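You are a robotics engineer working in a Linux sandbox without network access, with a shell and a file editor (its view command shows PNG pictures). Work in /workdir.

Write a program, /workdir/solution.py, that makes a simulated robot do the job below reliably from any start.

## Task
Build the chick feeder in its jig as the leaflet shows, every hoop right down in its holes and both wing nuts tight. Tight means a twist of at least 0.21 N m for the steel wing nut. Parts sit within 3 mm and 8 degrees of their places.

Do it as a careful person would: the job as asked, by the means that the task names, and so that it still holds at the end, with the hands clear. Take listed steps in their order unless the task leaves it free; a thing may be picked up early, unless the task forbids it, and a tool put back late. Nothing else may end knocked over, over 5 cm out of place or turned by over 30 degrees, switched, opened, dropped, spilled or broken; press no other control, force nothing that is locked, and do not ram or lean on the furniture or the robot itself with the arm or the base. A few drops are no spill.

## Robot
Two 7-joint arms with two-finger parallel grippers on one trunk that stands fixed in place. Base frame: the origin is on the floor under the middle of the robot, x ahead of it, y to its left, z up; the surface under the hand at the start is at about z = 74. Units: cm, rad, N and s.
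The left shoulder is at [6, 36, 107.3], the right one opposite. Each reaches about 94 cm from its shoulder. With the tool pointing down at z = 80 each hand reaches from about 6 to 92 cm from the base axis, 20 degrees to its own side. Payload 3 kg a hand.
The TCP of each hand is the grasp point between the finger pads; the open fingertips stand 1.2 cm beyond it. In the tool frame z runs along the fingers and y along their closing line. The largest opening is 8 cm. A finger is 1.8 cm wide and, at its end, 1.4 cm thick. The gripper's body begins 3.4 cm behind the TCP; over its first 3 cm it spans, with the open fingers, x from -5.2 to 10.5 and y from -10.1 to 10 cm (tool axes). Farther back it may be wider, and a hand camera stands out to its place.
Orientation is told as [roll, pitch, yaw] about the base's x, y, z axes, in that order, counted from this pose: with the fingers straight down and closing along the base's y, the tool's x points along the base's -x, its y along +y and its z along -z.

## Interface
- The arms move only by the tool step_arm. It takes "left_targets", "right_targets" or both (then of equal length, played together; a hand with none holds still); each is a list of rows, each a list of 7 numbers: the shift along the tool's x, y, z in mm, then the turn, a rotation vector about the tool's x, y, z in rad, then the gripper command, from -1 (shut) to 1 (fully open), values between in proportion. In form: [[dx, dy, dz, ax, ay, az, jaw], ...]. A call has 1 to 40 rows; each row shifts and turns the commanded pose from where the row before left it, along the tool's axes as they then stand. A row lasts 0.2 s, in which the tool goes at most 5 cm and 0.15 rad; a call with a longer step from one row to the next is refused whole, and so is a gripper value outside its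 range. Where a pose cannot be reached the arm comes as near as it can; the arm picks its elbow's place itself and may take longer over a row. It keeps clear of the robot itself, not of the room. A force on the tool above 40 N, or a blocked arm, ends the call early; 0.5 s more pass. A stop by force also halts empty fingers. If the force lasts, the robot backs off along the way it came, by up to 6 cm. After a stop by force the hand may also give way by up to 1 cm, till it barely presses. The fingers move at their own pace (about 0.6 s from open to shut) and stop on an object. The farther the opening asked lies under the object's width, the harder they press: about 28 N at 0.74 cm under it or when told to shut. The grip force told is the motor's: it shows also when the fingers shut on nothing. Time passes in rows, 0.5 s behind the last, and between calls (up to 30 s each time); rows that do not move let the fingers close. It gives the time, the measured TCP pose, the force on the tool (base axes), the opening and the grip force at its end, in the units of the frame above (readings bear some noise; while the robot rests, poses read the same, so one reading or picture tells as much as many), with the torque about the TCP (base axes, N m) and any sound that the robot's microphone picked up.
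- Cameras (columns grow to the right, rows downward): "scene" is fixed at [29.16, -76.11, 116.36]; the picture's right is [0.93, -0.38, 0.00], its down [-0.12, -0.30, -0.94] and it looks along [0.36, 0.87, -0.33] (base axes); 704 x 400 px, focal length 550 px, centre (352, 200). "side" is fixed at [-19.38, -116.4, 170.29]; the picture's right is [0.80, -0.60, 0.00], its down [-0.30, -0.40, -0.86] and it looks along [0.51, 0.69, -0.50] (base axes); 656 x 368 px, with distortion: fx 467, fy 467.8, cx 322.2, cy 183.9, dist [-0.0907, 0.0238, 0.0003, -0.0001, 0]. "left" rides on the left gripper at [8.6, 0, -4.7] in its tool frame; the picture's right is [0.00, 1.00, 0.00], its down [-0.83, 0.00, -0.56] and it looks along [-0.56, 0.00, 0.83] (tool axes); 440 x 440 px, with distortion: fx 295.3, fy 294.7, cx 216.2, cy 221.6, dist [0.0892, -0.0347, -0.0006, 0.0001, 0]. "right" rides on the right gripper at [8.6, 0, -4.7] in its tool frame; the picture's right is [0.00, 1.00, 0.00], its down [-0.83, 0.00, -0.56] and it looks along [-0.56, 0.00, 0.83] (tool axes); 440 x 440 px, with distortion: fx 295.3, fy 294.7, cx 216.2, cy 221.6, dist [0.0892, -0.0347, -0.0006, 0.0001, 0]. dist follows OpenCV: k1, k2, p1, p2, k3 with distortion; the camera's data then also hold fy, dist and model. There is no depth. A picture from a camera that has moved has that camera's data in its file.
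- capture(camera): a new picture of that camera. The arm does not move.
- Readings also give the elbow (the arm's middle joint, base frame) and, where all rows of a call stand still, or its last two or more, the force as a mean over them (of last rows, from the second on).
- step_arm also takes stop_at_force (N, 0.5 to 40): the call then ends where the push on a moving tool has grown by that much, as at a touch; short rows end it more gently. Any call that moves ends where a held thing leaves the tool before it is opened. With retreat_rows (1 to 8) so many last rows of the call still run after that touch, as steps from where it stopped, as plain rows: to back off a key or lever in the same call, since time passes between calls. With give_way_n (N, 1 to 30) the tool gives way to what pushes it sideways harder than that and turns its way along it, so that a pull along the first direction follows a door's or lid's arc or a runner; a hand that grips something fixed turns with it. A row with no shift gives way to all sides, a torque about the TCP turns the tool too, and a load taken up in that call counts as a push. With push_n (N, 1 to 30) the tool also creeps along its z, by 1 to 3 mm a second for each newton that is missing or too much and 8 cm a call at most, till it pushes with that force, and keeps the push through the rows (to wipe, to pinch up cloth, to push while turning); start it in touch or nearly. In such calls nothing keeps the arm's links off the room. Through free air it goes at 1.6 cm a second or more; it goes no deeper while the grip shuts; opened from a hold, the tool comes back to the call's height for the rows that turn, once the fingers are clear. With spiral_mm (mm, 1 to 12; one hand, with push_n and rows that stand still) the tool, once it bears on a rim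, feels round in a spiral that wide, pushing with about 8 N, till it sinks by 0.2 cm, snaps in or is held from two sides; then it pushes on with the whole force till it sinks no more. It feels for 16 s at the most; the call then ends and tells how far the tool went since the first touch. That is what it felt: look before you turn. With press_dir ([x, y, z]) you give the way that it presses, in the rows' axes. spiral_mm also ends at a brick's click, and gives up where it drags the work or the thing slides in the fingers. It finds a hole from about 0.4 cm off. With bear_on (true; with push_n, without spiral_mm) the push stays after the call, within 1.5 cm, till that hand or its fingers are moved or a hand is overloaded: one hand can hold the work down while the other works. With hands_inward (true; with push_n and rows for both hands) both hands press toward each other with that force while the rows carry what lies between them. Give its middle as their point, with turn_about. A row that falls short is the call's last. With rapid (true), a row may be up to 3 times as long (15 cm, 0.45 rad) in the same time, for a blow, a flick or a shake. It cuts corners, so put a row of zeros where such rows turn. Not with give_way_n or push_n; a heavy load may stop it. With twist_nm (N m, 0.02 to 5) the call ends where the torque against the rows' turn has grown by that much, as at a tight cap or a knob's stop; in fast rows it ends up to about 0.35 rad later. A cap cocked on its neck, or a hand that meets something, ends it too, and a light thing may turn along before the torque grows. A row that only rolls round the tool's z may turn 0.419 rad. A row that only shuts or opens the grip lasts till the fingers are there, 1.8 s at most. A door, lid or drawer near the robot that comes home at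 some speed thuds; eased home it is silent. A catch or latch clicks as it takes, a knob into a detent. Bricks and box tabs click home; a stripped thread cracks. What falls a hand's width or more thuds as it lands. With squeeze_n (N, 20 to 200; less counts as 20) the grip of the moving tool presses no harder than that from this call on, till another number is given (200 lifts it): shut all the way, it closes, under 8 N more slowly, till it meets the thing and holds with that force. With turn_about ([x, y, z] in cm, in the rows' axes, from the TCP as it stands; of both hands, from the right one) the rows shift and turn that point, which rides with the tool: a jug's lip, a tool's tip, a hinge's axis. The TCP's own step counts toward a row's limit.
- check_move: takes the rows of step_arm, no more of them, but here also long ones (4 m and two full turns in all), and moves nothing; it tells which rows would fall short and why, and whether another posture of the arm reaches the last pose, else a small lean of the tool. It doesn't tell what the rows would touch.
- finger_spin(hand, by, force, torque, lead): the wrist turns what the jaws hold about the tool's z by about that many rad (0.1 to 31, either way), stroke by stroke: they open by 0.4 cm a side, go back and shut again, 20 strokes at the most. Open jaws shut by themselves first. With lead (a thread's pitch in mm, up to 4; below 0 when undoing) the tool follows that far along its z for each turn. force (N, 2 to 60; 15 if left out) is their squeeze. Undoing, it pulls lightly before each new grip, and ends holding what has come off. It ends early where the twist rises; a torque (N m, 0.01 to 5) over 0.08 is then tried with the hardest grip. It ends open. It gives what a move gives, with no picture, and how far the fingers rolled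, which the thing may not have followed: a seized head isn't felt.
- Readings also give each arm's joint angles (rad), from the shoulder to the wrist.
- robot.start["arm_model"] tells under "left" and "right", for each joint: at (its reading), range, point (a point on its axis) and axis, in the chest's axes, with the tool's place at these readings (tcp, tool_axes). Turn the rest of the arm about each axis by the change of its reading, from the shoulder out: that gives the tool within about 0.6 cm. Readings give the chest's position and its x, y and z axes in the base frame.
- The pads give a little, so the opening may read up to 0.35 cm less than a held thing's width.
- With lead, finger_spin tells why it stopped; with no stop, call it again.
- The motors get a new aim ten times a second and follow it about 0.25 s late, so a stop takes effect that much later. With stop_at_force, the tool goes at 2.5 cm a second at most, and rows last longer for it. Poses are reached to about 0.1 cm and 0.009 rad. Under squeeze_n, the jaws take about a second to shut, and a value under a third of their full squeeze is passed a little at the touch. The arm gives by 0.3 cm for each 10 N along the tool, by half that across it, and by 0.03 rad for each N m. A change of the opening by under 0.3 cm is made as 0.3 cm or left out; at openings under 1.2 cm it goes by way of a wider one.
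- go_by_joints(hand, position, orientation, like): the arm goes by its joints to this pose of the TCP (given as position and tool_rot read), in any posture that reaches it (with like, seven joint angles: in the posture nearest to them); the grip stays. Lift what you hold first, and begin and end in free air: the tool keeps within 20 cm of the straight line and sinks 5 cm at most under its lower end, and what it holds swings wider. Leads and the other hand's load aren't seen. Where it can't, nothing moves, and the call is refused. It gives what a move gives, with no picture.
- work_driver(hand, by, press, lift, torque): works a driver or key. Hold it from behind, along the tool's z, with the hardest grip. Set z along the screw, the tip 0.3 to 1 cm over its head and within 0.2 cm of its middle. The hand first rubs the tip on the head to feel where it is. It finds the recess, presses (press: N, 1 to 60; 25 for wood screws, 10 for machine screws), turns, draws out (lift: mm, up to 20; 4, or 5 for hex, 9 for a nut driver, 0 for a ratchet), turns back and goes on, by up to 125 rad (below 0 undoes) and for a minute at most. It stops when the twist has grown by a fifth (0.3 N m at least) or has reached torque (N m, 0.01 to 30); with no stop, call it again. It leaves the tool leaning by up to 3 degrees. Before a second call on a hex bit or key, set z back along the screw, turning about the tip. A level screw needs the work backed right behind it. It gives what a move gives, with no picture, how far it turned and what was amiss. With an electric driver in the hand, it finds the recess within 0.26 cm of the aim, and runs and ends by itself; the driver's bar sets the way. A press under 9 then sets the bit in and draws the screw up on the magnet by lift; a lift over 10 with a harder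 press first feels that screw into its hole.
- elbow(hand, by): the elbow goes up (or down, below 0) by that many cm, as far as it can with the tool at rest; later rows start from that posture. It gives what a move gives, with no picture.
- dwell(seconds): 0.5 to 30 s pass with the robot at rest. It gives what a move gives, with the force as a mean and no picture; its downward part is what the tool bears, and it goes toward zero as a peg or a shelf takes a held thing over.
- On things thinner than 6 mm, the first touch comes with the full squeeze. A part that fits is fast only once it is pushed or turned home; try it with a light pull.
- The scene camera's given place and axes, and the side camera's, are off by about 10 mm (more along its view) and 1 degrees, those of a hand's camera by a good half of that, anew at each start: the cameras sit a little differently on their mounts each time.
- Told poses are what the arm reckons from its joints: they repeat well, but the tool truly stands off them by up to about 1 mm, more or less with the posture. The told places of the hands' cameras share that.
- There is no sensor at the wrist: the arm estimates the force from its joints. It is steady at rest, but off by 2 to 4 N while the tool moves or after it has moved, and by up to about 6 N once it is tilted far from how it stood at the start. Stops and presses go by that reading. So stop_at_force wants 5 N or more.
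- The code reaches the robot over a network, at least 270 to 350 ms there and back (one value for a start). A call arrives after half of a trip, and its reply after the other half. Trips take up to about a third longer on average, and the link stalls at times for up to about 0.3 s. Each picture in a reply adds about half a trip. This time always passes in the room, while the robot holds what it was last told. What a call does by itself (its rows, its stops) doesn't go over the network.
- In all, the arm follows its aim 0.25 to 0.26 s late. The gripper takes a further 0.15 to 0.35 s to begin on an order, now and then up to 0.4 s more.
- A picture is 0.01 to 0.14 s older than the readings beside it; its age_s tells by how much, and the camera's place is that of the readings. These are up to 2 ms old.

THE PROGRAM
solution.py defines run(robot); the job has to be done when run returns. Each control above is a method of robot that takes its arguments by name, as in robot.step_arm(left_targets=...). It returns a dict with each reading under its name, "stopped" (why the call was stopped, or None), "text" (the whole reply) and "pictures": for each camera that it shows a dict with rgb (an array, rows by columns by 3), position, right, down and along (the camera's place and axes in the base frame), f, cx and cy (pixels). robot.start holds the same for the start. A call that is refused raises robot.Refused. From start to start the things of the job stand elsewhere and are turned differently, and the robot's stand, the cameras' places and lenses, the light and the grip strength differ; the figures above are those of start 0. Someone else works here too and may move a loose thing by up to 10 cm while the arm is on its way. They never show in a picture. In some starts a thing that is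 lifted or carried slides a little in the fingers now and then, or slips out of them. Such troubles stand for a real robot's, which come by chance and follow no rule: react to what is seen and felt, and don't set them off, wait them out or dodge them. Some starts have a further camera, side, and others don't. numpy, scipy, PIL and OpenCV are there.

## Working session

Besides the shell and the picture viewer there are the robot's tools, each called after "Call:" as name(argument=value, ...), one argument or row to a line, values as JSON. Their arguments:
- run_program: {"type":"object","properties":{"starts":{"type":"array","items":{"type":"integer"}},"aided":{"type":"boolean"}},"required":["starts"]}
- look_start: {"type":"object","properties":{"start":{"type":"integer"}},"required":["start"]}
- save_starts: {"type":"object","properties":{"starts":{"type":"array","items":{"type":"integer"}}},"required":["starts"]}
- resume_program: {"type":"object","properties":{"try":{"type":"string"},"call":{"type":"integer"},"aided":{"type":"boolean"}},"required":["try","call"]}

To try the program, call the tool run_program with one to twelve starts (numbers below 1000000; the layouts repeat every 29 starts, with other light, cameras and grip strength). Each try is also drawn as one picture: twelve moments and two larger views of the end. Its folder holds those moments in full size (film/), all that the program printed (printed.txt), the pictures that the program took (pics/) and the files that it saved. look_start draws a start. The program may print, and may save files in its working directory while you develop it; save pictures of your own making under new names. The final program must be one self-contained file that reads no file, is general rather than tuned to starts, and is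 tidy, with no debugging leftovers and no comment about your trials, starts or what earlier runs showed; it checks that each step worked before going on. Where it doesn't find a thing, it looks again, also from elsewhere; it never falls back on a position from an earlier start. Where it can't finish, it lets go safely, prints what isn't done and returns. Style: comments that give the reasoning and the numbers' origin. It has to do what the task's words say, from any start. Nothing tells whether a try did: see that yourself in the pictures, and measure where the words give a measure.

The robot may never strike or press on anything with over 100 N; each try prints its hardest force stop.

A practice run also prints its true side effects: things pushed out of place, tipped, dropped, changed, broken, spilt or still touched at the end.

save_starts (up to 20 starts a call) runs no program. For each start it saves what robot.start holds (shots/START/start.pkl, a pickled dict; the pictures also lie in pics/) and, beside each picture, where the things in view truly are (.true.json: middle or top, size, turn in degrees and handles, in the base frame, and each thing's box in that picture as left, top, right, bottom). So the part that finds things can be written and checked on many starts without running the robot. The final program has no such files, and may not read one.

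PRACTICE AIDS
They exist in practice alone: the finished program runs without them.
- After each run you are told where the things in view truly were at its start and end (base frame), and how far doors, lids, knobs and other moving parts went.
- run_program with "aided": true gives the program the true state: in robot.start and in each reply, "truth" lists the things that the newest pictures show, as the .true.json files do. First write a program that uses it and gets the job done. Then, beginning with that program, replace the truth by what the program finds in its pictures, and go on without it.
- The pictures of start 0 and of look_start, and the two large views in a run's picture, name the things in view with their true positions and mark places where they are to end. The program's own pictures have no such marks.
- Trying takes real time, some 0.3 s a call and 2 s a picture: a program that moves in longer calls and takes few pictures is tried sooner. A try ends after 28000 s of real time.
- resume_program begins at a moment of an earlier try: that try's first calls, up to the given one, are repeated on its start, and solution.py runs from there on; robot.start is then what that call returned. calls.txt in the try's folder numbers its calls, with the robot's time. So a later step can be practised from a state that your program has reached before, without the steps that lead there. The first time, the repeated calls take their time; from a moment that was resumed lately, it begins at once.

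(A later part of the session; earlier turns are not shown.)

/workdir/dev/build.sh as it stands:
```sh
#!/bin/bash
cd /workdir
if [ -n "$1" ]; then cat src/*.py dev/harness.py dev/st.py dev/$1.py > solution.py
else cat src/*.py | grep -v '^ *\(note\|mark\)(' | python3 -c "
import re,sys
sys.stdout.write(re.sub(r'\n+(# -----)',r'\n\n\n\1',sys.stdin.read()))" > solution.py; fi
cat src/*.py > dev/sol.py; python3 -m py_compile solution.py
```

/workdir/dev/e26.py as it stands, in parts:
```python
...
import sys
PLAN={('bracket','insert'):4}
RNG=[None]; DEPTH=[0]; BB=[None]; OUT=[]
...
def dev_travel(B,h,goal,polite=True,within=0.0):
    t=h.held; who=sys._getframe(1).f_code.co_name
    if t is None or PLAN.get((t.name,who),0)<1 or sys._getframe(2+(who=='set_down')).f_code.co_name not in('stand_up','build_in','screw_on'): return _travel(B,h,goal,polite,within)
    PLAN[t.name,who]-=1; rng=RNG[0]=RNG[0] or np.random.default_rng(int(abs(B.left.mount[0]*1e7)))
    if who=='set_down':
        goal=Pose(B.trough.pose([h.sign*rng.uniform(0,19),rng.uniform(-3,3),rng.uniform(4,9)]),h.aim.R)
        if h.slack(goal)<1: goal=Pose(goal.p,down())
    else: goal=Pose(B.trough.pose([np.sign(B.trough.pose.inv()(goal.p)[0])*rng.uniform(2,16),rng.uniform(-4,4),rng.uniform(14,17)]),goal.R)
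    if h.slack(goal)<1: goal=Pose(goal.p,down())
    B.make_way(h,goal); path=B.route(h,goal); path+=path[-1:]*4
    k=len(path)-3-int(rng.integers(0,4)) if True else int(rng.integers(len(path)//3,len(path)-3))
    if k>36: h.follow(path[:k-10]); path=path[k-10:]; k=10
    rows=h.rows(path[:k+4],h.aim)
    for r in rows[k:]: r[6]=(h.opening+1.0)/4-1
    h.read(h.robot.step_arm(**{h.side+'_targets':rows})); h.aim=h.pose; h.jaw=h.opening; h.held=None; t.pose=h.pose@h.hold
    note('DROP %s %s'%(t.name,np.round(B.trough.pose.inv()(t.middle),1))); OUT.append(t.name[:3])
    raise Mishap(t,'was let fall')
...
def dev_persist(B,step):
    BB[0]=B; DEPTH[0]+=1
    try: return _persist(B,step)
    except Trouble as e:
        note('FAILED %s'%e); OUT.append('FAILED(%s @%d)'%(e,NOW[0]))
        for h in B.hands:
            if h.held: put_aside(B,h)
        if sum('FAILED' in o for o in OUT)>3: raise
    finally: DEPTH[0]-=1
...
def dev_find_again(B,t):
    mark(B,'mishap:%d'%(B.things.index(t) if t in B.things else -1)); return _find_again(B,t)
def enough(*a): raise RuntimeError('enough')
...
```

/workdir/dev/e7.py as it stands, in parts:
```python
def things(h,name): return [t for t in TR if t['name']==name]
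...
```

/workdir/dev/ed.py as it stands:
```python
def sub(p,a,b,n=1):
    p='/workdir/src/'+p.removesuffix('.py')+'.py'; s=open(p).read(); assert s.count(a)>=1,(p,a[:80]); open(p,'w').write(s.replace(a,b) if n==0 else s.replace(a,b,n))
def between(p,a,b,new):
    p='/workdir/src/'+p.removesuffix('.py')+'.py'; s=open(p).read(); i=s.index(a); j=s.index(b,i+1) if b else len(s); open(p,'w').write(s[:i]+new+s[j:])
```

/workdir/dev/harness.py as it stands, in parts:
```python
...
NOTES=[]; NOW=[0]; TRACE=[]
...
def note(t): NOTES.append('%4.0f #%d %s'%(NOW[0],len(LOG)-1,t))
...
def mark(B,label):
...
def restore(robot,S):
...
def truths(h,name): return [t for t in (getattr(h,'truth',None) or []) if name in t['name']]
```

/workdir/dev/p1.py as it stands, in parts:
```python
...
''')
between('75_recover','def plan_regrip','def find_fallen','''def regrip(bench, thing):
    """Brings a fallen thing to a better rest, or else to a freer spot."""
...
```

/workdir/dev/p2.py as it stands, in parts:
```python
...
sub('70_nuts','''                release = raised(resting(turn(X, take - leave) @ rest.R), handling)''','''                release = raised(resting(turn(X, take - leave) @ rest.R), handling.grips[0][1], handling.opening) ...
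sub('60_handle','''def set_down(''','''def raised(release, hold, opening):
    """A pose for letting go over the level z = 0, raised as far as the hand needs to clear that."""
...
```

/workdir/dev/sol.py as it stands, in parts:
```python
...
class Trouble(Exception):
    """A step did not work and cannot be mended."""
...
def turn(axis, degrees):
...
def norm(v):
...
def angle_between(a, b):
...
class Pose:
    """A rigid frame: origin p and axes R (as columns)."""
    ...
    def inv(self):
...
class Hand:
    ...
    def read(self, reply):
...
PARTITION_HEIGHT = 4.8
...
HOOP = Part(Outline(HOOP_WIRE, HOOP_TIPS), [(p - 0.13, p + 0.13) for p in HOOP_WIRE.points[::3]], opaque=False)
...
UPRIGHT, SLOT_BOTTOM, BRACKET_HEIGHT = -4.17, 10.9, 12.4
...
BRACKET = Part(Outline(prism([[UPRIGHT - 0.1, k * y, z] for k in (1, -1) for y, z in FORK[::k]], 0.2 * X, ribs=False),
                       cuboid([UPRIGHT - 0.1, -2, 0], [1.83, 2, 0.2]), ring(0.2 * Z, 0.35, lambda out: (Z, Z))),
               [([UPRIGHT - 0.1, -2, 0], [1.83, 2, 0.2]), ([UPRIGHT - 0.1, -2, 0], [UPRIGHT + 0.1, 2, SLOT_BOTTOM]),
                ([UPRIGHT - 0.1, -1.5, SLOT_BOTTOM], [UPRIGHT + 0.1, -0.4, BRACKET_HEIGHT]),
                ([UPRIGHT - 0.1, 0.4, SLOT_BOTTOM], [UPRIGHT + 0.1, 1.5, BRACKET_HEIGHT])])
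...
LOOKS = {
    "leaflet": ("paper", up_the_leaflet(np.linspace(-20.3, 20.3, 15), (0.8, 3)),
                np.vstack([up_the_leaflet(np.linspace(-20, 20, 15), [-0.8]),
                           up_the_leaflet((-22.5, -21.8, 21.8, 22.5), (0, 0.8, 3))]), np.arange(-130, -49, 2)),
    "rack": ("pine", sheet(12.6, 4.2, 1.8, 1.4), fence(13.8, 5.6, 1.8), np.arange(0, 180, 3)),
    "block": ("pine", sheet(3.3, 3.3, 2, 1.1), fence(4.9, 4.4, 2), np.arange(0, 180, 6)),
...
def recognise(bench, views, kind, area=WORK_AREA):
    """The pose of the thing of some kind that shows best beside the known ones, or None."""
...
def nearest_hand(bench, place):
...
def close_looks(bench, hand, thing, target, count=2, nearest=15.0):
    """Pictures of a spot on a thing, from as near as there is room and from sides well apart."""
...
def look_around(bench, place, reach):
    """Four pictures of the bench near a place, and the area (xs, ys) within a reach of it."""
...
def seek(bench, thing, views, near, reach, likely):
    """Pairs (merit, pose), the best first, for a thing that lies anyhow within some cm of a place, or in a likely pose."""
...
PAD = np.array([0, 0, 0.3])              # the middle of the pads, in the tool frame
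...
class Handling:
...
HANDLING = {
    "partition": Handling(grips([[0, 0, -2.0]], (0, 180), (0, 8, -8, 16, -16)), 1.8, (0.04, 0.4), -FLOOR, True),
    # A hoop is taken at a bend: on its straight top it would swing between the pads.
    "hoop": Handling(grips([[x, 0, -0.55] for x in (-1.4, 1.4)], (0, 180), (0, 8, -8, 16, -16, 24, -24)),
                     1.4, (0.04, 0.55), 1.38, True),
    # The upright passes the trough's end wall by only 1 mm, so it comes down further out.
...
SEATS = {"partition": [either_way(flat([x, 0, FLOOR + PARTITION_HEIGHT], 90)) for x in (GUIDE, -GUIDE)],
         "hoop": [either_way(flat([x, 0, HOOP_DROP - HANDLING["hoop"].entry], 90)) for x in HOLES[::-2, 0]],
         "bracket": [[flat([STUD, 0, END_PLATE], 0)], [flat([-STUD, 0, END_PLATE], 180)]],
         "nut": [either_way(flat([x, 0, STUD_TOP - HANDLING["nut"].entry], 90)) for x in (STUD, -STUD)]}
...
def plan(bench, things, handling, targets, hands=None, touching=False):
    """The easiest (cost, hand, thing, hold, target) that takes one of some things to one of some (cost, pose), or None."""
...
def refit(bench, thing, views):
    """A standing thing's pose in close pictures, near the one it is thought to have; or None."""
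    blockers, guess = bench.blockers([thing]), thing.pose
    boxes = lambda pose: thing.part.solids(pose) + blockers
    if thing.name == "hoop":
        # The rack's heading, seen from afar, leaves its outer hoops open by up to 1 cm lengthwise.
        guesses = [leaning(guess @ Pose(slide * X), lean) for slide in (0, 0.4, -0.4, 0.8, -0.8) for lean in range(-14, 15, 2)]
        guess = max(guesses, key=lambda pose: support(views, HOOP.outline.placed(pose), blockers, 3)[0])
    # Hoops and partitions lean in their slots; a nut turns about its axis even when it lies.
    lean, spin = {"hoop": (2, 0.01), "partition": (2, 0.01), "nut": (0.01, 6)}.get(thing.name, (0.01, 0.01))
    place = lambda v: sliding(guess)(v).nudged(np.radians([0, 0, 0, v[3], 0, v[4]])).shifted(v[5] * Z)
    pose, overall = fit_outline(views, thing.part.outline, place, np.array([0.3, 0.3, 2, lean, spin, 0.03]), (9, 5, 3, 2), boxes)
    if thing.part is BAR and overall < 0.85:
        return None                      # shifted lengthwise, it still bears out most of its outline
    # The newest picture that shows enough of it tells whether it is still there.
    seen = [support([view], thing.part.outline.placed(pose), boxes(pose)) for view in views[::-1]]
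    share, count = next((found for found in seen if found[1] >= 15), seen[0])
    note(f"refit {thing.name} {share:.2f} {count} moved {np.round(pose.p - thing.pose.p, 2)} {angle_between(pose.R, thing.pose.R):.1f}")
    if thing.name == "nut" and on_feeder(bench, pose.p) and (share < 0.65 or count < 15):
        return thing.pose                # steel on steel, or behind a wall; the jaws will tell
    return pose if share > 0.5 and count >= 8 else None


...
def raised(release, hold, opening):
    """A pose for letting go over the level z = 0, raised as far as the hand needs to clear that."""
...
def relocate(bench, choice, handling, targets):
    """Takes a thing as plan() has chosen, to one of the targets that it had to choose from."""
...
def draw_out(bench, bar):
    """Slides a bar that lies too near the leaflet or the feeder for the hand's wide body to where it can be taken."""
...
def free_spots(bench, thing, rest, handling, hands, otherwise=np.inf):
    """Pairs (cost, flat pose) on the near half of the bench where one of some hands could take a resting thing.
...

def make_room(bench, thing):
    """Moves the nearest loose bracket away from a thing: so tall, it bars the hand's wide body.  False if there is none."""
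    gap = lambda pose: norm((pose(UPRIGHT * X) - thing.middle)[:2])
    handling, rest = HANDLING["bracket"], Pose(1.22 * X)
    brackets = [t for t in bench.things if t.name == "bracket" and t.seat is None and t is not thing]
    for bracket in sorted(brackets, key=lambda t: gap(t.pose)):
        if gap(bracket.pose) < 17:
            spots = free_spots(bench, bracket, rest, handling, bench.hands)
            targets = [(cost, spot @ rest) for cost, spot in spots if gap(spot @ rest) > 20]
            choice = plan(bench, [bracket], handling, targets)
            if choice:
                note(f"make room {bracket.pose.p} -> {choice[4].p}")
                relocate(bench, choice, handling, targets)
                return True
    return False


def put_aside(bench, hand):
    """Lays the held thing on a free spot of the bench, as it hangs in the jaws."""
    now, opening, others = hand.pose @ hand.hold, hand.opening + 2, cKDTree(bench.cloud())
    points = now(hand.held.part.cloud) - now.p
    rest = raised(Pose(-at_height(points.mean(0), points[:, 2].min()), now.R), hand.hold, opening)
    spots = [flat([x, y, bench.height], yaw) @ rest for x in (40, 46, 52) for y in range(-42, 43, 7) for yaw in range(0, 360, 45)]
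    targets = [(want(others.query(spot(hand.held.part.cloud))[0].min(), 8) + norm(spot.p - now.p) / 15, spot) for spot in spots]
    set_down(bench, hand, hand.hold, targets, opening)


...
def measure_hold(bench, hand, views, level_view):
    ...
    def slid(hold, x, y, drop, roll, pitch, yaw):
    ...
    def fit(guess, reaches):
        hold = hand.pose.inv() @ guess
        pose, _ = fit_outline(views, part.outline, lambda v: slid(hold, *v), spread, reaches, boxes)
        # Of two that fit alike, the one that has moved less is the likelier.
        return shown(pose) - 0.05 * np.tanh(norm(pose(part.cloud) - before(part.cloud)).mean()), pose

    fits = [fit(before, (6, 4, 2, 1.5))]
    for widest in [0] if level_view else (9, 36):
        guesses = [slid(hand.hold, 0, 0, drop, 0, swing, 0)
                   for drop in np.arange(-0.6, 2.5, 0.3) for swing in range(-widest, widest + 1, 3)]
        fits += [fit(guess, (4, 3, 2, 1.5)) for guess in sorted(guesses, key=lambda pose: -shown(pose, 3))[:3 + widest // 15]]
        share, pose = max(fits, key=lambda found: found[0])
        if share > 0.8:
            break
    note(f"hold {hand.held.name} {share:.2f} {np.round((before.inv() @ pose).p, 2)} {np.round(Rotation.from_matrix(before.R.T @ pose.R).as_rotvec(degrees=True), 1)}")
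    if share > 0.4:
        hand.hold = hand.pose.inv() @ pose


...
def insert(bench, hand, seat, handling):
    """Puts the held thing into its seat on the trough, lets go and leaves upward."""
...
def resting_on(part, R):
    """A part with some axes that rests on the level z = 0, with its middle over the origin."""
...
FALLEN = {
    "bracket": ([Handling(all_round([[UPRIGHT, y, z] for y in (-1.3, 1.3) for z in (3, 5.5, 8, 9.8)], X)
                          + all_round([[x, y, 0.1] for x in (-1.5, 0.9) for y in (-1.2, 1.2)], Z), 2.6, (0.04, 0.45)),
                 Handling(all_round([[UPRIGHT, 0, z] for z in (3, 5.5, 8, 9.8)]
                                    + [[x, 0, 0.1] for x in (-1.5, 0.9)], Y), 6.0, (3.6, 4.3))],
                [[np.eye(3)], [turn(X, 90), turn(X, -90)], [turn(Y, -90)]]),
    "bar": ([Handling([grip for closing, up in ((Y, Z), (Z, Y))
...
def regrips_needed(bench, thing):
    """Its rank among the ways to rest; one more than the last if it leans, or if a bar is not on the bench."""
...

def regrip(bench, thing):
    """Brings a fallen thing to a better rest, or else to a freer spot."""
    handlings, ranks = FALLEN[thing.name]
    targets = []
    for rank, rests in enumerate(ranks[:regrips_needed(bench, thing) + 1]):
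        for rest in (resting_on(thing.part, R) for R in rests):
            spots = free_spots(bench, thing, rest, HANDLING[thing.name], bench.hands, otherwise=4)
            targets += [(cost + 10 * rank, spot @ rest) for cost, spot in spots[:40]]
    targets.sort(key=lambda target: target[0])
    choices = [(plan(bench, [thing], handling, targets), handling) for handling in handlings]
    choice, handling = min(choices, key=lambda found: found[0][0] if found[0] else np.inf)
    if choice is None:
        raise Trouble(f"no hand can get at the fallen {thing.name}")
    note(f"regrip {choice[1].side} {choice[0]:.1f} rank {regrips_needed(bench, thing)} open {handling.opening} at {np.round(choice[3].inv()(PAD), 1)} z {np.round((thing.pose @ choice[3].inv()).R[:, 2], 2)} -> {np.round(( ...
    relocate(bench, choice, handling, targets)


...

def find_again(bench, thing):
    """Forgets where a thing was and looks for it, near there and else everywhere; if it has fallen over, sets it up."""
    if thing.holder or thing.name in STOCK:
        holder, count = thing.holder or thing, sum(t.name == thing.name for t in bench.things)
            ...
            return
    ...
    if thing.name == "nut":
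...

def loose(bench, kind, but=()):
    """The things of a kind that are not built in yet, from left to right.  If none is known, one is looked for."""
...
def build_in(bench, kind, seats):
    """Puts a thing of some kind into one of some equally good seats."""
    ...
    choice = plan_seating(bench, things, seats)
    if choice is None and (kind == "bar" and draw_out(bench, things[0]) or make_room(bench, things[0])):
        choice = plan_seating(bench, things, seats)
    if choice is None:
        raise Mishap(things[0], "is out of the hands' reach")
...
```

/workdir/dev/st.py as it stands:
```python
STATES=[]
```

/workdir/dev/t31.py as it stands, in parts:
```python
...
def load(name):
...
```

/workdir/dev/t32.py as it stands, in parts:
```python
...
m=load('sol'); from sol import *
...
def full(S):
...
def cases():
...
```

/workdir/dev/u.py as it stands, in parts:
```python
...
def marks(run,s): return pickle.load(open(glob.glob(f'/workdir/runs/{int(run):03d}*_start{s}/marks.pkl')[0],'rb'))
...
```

View /workdir/dev/o.png

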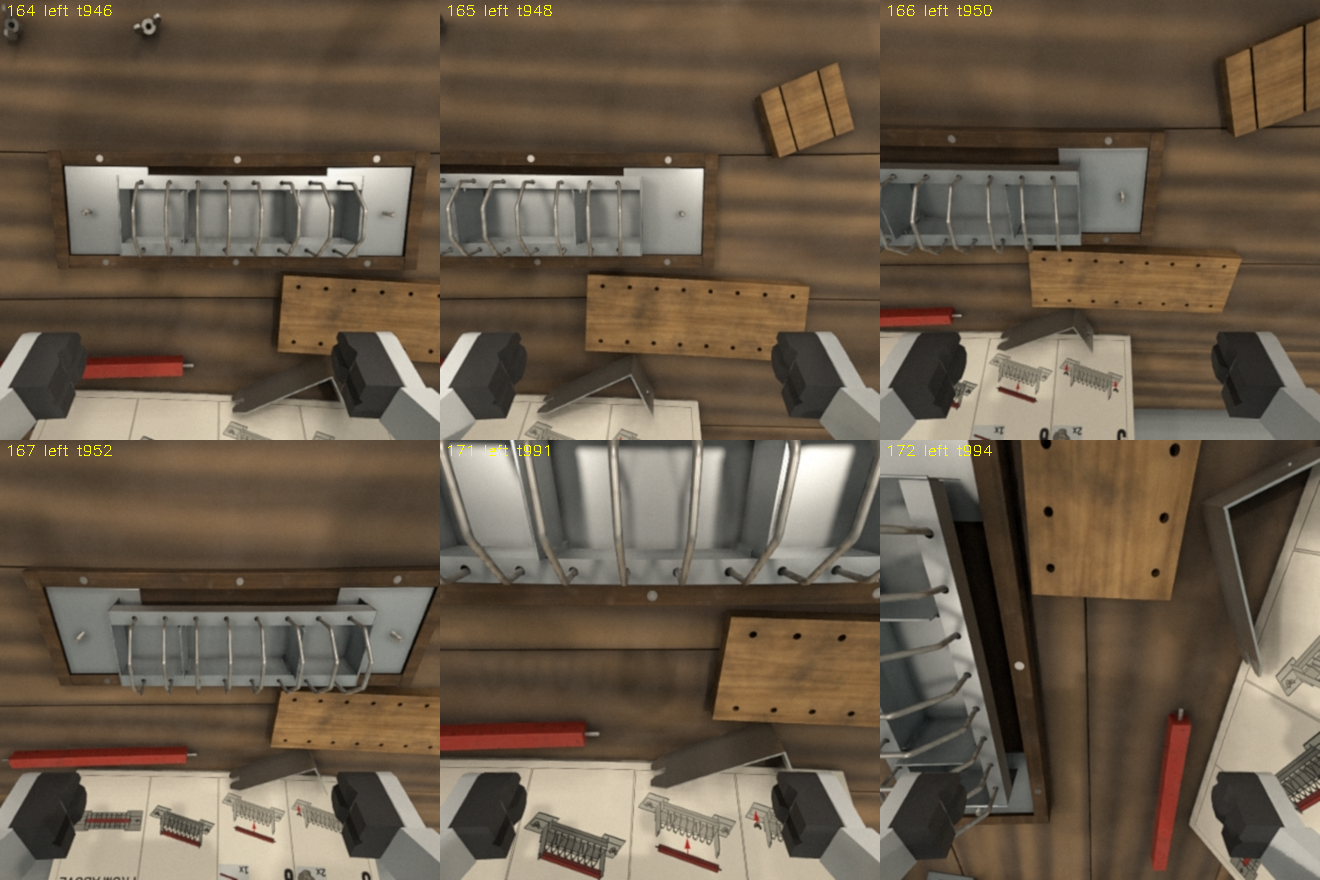

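```bash
cd /workdir && awk '$1>=1483 && $1<=1670' runs/050_start209/notes.txt | grep -v "seek\|fallen" | cut -c1-170 | head -20; cd dev; cat > p3.py <<'EOF'
from ed import *
sub('75_recover','''                [[np.eye(3)], [turn(X, 90), turn(X, -90)], [turn(Y, -90)]]),''','''                [[np.eye(3)], [turn(X, 90), turn(X, -90)], [turn(Y, -90), turn(Y, 116)]]),''')
between('75_recover','def regrip(','def find_again','''def onward(handlings, rest, better):
    """A dozen of the grips with which a hand, by leaning over, can turn a thing from one rest into one of some better ones."""
    def suits(hold, pose, opening):
        tool = pose @ hold.inv()
        return tool.R[2, 2] < -0.48 and abs(tool.R[2, 1]) < 0.1 and raised(pose, hold, opening).p[2] == pose.p[2]

    def suitable(handling):
        return [(cost, hold) for cost, hold in handling.grips
                if suits(hold, rest, handling.opening) and any(suits(hold, other, handling.opening) for other in better)]

    handling = max(handlings, key=lambda handling: len(suitable(handling)))
    found = suitable(handling)
    return Handling(found[::len(found) // 24 * 2 + 1], handling.opening, handling.width)


def regrip(bench, thing):
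    """Brings a fallen thing to a better rest, or else to another spot: to where the next step is easiest."""
    handlings, ranks = FALLEN[thing.name]
    targets, better = [], []
    for rank, axes in enumerate(ranks[:regrips_needed(bench, thing) + 1]):
        rests = [resting_on(thing.part, R) for R in axes]
        for rest in rests:
            next_step = onward(handlings, rest, better) if better else HANDLING[thing.name]
            spots = [(cost + 10 * rank, spot @ rest) for cost, spot in free_spots(bench, thing, rest, next_step, bench.hands, 7)]
            targets += [(cost, pose) for cost, pose in spots
                        if norm(pose.p - thing.pose.p) > 4 or angle_between(pose.R, thing.pose.R) > 20][:80]
        better += rests
    targets.sort(key=lambda target: target[0])
    choices = [(plan(bench, [thing], handling, targets), handling) for handling in handlings]
    choice, handling = min(choices, key=lambda found: found[0][0] if found[0] else np.inf)
    if choice is None:
        raise Trouble(f"no hand can get at the fallen {thing.name}")
    note(f"regrip {choice[1].side} {choice[0]:.1f} rank {regrips_needed(bench, thing)} open {handling.opening} at {np.round(choice[3].inv()(PAD), 1)} z {np.round((thing.pose @ choice[3].inv()).R[:, 2], 2)} -> {np.round((choice[4] @ choice[3].inv()).R[:, 2], 2)} {np.round(choice[4].p)} {np.round(choice[4].R[2], 1)}")
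    relocate(bench, choice, handling, targets)


def find_fallen(bench, thing):
    """Finds a thing that may lie anyhow near where it was last, and notes its pose.  False if it does not."""
    last, likely = thing.middle, [thing.pose] + [bench.trough.pose @ seats[0] for seats in SEATS.get(thing.name, ())]
    thing.pose, best, tried = None, (0.48, None), []
    # A bracket may bounce some 25 cm.  It reaches a merit of 0.7 and more; the trough's own edges lend it up to 0.62.
    for near in last + np.array([0 * X, 20 * X, -20 * X, 22 * Y, -22 * Y] if thing.name == "bracket" else [0 * X]):
        views, area = look_around(bench, near, 25)
        guesses = [pose for _, pose in seek(bench, thing, views, near, 28 if not tried else 14, likely)]
        if thing.name in LOOKS:
            guesses.insert(0, recognise(bench, views, thing.name, area))
        most = len(tried) + (2 if tried else 4)
        for guess in filter(None, guesses):
            middle = guess(thing.part.centre)
            if best[0] < 0.7 and len(tried) < most and all(norm(middle - other) > 4 for other in tried):
                thing.pose = guess
                tried.append(middle)
                distance = 19 if thing.name in ("partition", "hoop") else 24
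                close = close_looks(bench, nearest_hand(bench, middle), thing, middle, 3, distance)
                best = max([best] + seek(bench, thing, close, middle, 8, [guess] + likely)[:1], key=lambda fit: fit[0])
                thing.pose = None
        if best[0] >= 0.68:
            break
    # Of the poses that look the same, the one that is nearest to upright.
    same = {"partition": [Pose([0, 0, -PARTITION_HEIGHT], turn(X, 180))],
            "bar": [Pose([0, 0, 0], turn(X, roll)) for roll in (90, 180, 270)]}.get(thing.name, [])
    thing.pose = best[1] and max([best[1]] + [best[1] @ other for other in same], key=lambda pose: pose.R[2, 2])
    note(f"fallen {thing.name} {best[0]:.2f} {thing.pose and (np.round(thing.middle, 1), np.round(thing.pose.R[2], 2))} {[(t['centre'], t['yaw'], t['tilt']) for h in bench.hands for t in truths(h, thing.name) if thing.pose and norm(t['centre'] - thing.middle) < 4][:1]}")
    return thing.pose is not None


''')
between('60_handle','def make_room(','def put_aside','''def move_bracket(bench, bracket, hands, suits):
    """Stands a bracket at some pose that suits, where one of some hands can take it again.  False if it cannot."""
    handling, rest = HANDLING["bracket"], Pose(1.22 * X)
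    targets = [(cost, spot @ rest) for cost, spot in free_spots(bench, bracket, rest, handling, hands) if suits(spot @ rest)]
    choice = plan(bench, [bracket], handling, targets)
    if choice:
        note(f"move bracket {bracket.pose.p} -> {choice[4].p}")
        relocate(bench, choice, handling, targets)
    return bool(choice)


def make_room(bench, thing):
    """Moves the nearest loose bracket away from a thing: so tall, it bars the hand's wide body.  False if there is none."""
    gap = lambda pose: norm((pose(UPRIGHT * X) - thing.middle)[:2])
    brackets = [t for t in bench.things if t.name == "bracket" and t.seat is None and t is not thing and gap(t.pose) < 17]
    return any(move_bracket(bench, bracket, bench.hands, lambda pose: gap(pose) > 20)
               for bracket in sorted(brackets, key=lambda t: gap(t.pose)))


def hand_over(bench, bracket, seat):
    """Brings a bracket to the hand on its seat's side, as the other one does not reach that far across."""
    hand = bench.left if seat.p[0] > 0 else bench.right
    return move_bracket(bench, bracket, [hand], lambda pose: norm(pose.p - bracket.pose.p) > 4)


''')
sub('90_run','''    if choice is None and (kind == "bar" and draw_out(bench, things[0]) or make_room(bench, things[0])):
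''','''    if choice is None and (kind == "bar" and draw_out(bench, things[0]) or make_room(bench, things[0])
                           or kind == "bracket" and hand_over(bench, things[0], seats[0])):
''')
EOF
python3 p3.py; cd ..; dev/build.sh e20; cd dev; cat > t33.py <<'EOF'
from t32 import *
m.relocate=lambda B,c,h,T: OUT.append(c); OUT=[]
m.note=lambda t: print('   ',t[:170])
H,R=FALLEN['bracket']; rests=[[resting_on(BRACKET,r) for r in a] for a in R]
for k in (1,2):
    for r in rests[k]: o=onward(H,r,sum(rests[:k],[])); print(k,len(o.grips),o.opening)
def chain(B,t):
    for _ in range(5):
        if not regrips_needed(B,t): return
        t0=time.time()
        try: m.regrip(B,t)
        except Trouble as e: print('   ',e); return
        t.pose=OUT[-1][4]; print('      %.0f s'%(time.time()-t0))
if sys.argv[1]=='0':
    for s,B,t in list(cases())[1:]: print(s,t.middle); chain(B,t)
for s in ((208,) if sys.argv[1]=='0' else (210,212,213)):
    S=pickle.load(open(f'../runs/050_start{s}/marks.pkl','rb'))[-1]; B=full(S)
    t=next(t for t in B.things if t.name=='bracket' and t.seat is None and t.pose.R[2,2]<0.9); print(s,t.middle); chain(B,t)
EOF
python3 t33.py 0 > o0.txt 2>&1 & python3 t33.py 1 > o1.txt 2>&1; wait; cat o0.txt o1.txt
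```

```text
1483 #231 regrip right 11.3 rank 1 open 2.6 at [-4.2  1.3  5.5] z [-0.03  0.51 -0.86] -> [-0.87  0.   -0.5 ] [ 40. -45.  74.] [0. 0. 1.]
1498 #233 refit bracket 0.93 306 moved [ 0.02  0.15 -0.03] 0.0
1504 #234 refit bracket 0.49 145 moved [0.   0.01 0.  ] 0.0
1507 #234 P the bracket is not where it was: looking again
1539 #241 regrip right 11.3 rank 1 open 2.6 at [-4.2  1.3  5.5] z [-0.04  0.51 -0.86] -> [-0.87  0.   -0.5 ] [ 40. -45.  74.] [0. 0. 1.]
1554 #243 refit bracket 0.92 306 moved [ 0.05  0.1  -0.03] 0.2
1560 #244 refit bracket 0.49 144 moved [ 0.02 -0.    0.01] 0.1
1563 #244 P the bracket is not where it was: looking again
1596 #251 regrip right 11.0 rank 1 open 2.6 at [-4.2  1.3  5.5] z [ 0.    0.5  -0.87] -> [-0.87  0.   -0.5 ] [ 40. -45.  74.] [0. 0. 1.]
1613 #253 refit bracket 0.95 223 moved [-0.02  0.12 -0.  ] 0.1
1618 #254 refit bracket 0.82 147 moved [ 0.   -0.01  0.  ] 0.0
1620 #254 grip 0.18
1622 #254 set down 0 of 33
1669 #261 plan bracket ('right', np.float64(3.1), array([ 40.1, -45.2,  73.9]))
1 15 2.6
1 15 2.6
2 10 2.6
2 0 2.6
211 [75.27 12.5  78.47]
    regrip left 29.8 rank 2 open 6.0 at [-4.2  0.   3. ] z [-0.08  0.06 -1.  ] -> [-0.1   0.   -0.99] [53. 35. 76.] [-0.9  0.  -0.4]
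      16 s
    regrip left 3.6 rank 2 open 6.0 at [-4.2  0.   8. ] z [-0.83  0.   -0.56] -> [ 0.    0.87 -0.5 ] [58. 38. 74.] [0. 0. 1.]
      16 s
211 [59.03 -1.81 78.43]
    no hand can get at the fallen bracket
208 [ 40.   -42.06  76.15]
    regrip right 12.0 rank 1 open 2.6 at [-4.2 -1.3  9.8] z [-0.34  0.   -0.94] -> [-0.    0.34 -0.94] [ 43. -46.  76.] [ 0. -1.  0.]
      16 s
    regrip right 1.4 rank 1 open 2.6 at [-4.2 -1.3  9.8] z [-0.   -0.5  -0.87] -> [-0.87  0.   -0.5 ] [ 45. -39.  74.] [0. 0. 1.]
      15 s
1 15 2.6
1 15 2.6
2 10 2.6
2 0 2.6
210 [ 40.01 -42.03  76.18]
    regrip right 12.0 rank 1 open 2.6 at [-4.2 -1.3  9.8] z [-0.34  0.   -0.94] -> [-0.    0.34 -0.94] [ 43. -46.  76.] [ 0. -1.  0.]
      13 s
    regrip right 1.4 rank 1 open 2.6 at [-4.2 -1.3  9.8] z [-0.   -0.5  -0.87] -> [-0.87  0.   -0.5 ] [ 40. -39.  74.] [0. 0. 1.]
      13 s
212 [39.98 42.04 76.13]
    regrip left 12.0 rank 1 open 2.6 at [-4.2 -1.3  9.8] z [-0.34  0.   -0.94] -> [ 0.   -0.34 -0.94] [37. 46. 76.] [ 0. -1.  0.]
      12 s
    regrip left 1.4 rank 1 open 2.6 at [-4.2 -1.3  9.8] z [ 0.    0.5  -0.87] -> [-0.87  0.   -0.5 ] [40. 45. 74.] [0. 0. 1.]
      11 s
213 [39.96 42.   76.14]
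    regrip left 12.1 rank 1 open 2.6 at [-4.2 -1.3  9.8] z [-0.34  0.   -0.94] -> [ 0.   -0.34 -0.94] [37. 46. 76.] [ 0. -1.  0.]
      7 s
    regrip left 1.4 rank 1 open 2.6 at [-4.2 -1.3  9.8] z [ 0.    0.5  -0.87] -> [-0.87  0.   -0.5 ] [40. 45. 74.] [0. 0. 1.]
      7 s
```

```bash
cd /workdir/dev && cat > p4.py <<'EOF'
from ed import *
sub('75_recover','''raised(pose, hold, opening).p[2] == pose.p[2]''','''raised(pose, hold, opening).p[2] < pose.p[2] + 0.15''')
sub('60_handle','''    return pose if share > 0.5 and count >= 8 else None
''','''    edge_on = thing.name == "bracket" and pose.R[2, 2] < 0.9
    return pose if share > (0.35 if edge_on else 0.5) and count >= 8 else None
''')
sub('60_handle','''        guesses = [slid(hand.hold, 0, 0, drop, 0, swing, 0)
                   for drop in np.arange(-0.6, 2.5, 0.3) for swing in range(-widest, widest + 1, 3)]
''','''        guesses = [slid(hand.hold, 0, 0, drop, 0, swing, 0)
                   for drop in np.arange(-0.6, 2.5, 0.3) for swing in range(-widest, widest + 1, 3)]
        guesses += [slid(hand.hold, x, 0, 0, 0, 0, 0) for x in (-0.9, -0.6, -0.3, 0.3, 0.6, 0.9) if part is HOOP]
''')
EOF
python3 p4.py; cd ..; python3 dev/state.py 50 213 | cut -c1-330; cat > dev/e27.py <<'EOF'
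def main(robot):
    B=restore(robot,STATES[0]); global refit
    r=refit; t=loose(B,'hoop')[0]
    refit=lambda b,thing,v: thing.pose
    try: build_in(B,'hoop',SEATS['hoop'][-1])
    except (Trouble,Mishap) as e: print(e)
    print('\n'.join(n[:150] for n in NOTES if 'trough' not in n))
EOF
```

```text
0:step@None | 1:step@54 | 2:step@54 | 3:step@124 | 4:step@150 | 5:step@176 | 6:step@203 | 7:step@232 | 8:step@262 | 9:step@290 | 10:step@320 | 11:step@348 | 12:step@376 | 13:step@405 | 14:mishap:3@614 | 15:step@642 | 16:mishap:3@642 | 17:step@669 | 18:mishap:3@669 | 19:step@702 | 20:mishap:3@702 | 21:step@730 | 22:mishap:3@730 |
```

```bash
cd /workdir && python3 dev/state.py 50:213:13 && dev/build.sh e27
```

```text
050_start213 step call 405 709.6
```

Call:
resume_program(
  try="050_start213",
  call=405,
  aided=true,
)

```text
start 213: the program ran to its end; ended at 752 s after 28 calls; force stops 0; side effects: none; picture: runs/051_start213/film.png
truly, at the start (base frame, cm): trough partition middle [61.5, 39.0, 77.2], turned -110.0 degrees; trough partition middle [60.1, 35.2, 77.2], turned -110.0 degrees; wire hoop middle [73.3, 24.4, 77.5], turned -84.0 degrees; wire hoop middle [73.7, 21.1, 77.5], turned -84.0 degrees; wire hoop middle [74.0, 17.9, 77.5], turned -84.0 degrees; wire hoop middle [74.3, 14.8, 77.5], turned -84.0 degrees; wire hoop middle [74.7, 11.6, 77.5], turned -84.0 degrees; wire hoop middle [75.0, 8.5, 77.5], turned -84.0 degrees; wire hoop middle [75.3, 5.2, 77.5], turned -84.0 degrees; wire hoop middle [75.7, 2.1, 77.5], turned -84.0 degrees; fork bracket middle [61.7, -26.4, 80.2], turned 116.0 degrees; fork bracket middle [73.2, -21.8, 80.2], turned -22.0 degrees; red spinner bar middle [40.4, -7.3, 74.8], turned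 88.0 degrees; steel wing nut middle [77.8, -5.5, 74.7], turned 26.0 degrees; steel wing nut middle [75.8, -13.7, 74.7], turned -70.0 degrees; partition block middle [60.8, 37.1, 75.0], turned -110.0 degrees
truly, at the end (base frame, cm): trough partition middle [59.1, -2.6, 78.1], turned -90.0 degrees; trough partition middle [59.1, 8.6, 78.1], turned -90.0 degrees; wire hoop middle [59.1, 13.0, 80.9], turned -90.0 degrees; wire hoop middle [59.1, 10.2, 80.9], turned -90.0 degrees; wire hoop middle [59.1, 7.4, 80.9], turned -90.0 degrees; wire hoop middle [59.1, 4.6, 80.9], turned -90.0 degrees; wire hoop middle [59.1, 1.8, 80.9], turned -90.0 degrees; wire hoop middle [59.1, -1.1, 80.9], turned -90.0 degrees; wire hoop middle [59.1, -3.8, 80.9], turned -90.0 degrees; wire hoop middle [59.1, -6.7, 80.9], turned -90.0 degrees; fork bracket middle [61.7, -26.4, 80.2], turned 116.0 degrees; fork bracket middle [73.2, -21.8, 80.2], turned -22.0 degrees; red spinner bar middle [40.4, -7.3, 74.8], turned 88.0 degrees; steel wing nut middle [45.1, 13.9, 75.0], turned 135.0 degrees; steel wing nut middle [50.8, -42.0, 75.0], turned -91.0 degrees; feeder trough middle [59.1, 3.0, 77.3], turned -90.0 degrees
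 710 #-1 plan hoop ('left', np.float64(1.9), array([74.9,  2.1, 80.2]))
 724 #2 grip 0.26
 732 #4 hold hoop 0.89 [-0.69 -0.    0.1 ] [-0.   0.4 -0.1]
 735 #6 hold hoop 0.92 [0.01 0.   0.01] [ 0.4 -0.6  0. ]
 740 #6 probe [0. 0. 0.] False 0.50 F [-0.1  0.8  1.6]
 743 #6 STOP stopped in row 8 (left hand): the force on the tool changed by as much as was asked; the commanded pose now li [57.03 -6.8  83.33] F[-0.8
 743 #6 home True 0.16 F [-0.8  0.4  1.5]
 751 #8 inspect hoop 0.92 [-0.   -0.19  0.13] [ 2.2 -0.1 -0.4] [([59.1, -6.7, 80.9], -90.0, 2)]
```

```bash
cd /workdir && python3 - <<'EOF'
s=open('dev/e26.py').read()
s=s.replace("PLAN={('bracket','insert'):4}","PLAN={('bracket','insert'):3}")
s=s.replace("    else: goal=Pose(B.trough","    elif PLAN[t.name,who]==0: goal=Pose(B.trough")
s=s.replace("k=len(path)-3-int(rng.integers(0,4)) if True else int(rng.integers(len(path)//3,len(path)-3))","k=len(path)-3-int(rng.integers(0,4)) if PLAN[t.name,who]==0 else int(rng.integers(len(path)//4,len(path)-3))")
s=s.replace("if sum('FAILED' in o for o in OUT)>3: raise","raise")
s=s.replace("    mark(B,'mishap:%d'","    if NOW[0]>2600: raise Trouble('too long')\n    mark(B,'mishap:%d'")
open('dev/e26.py','w').write(s)
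EOF
echo "STATES=[]" > dev/st.py; dev/build.sh e26; cp -r src src_v10
```

```text
(no output)
```

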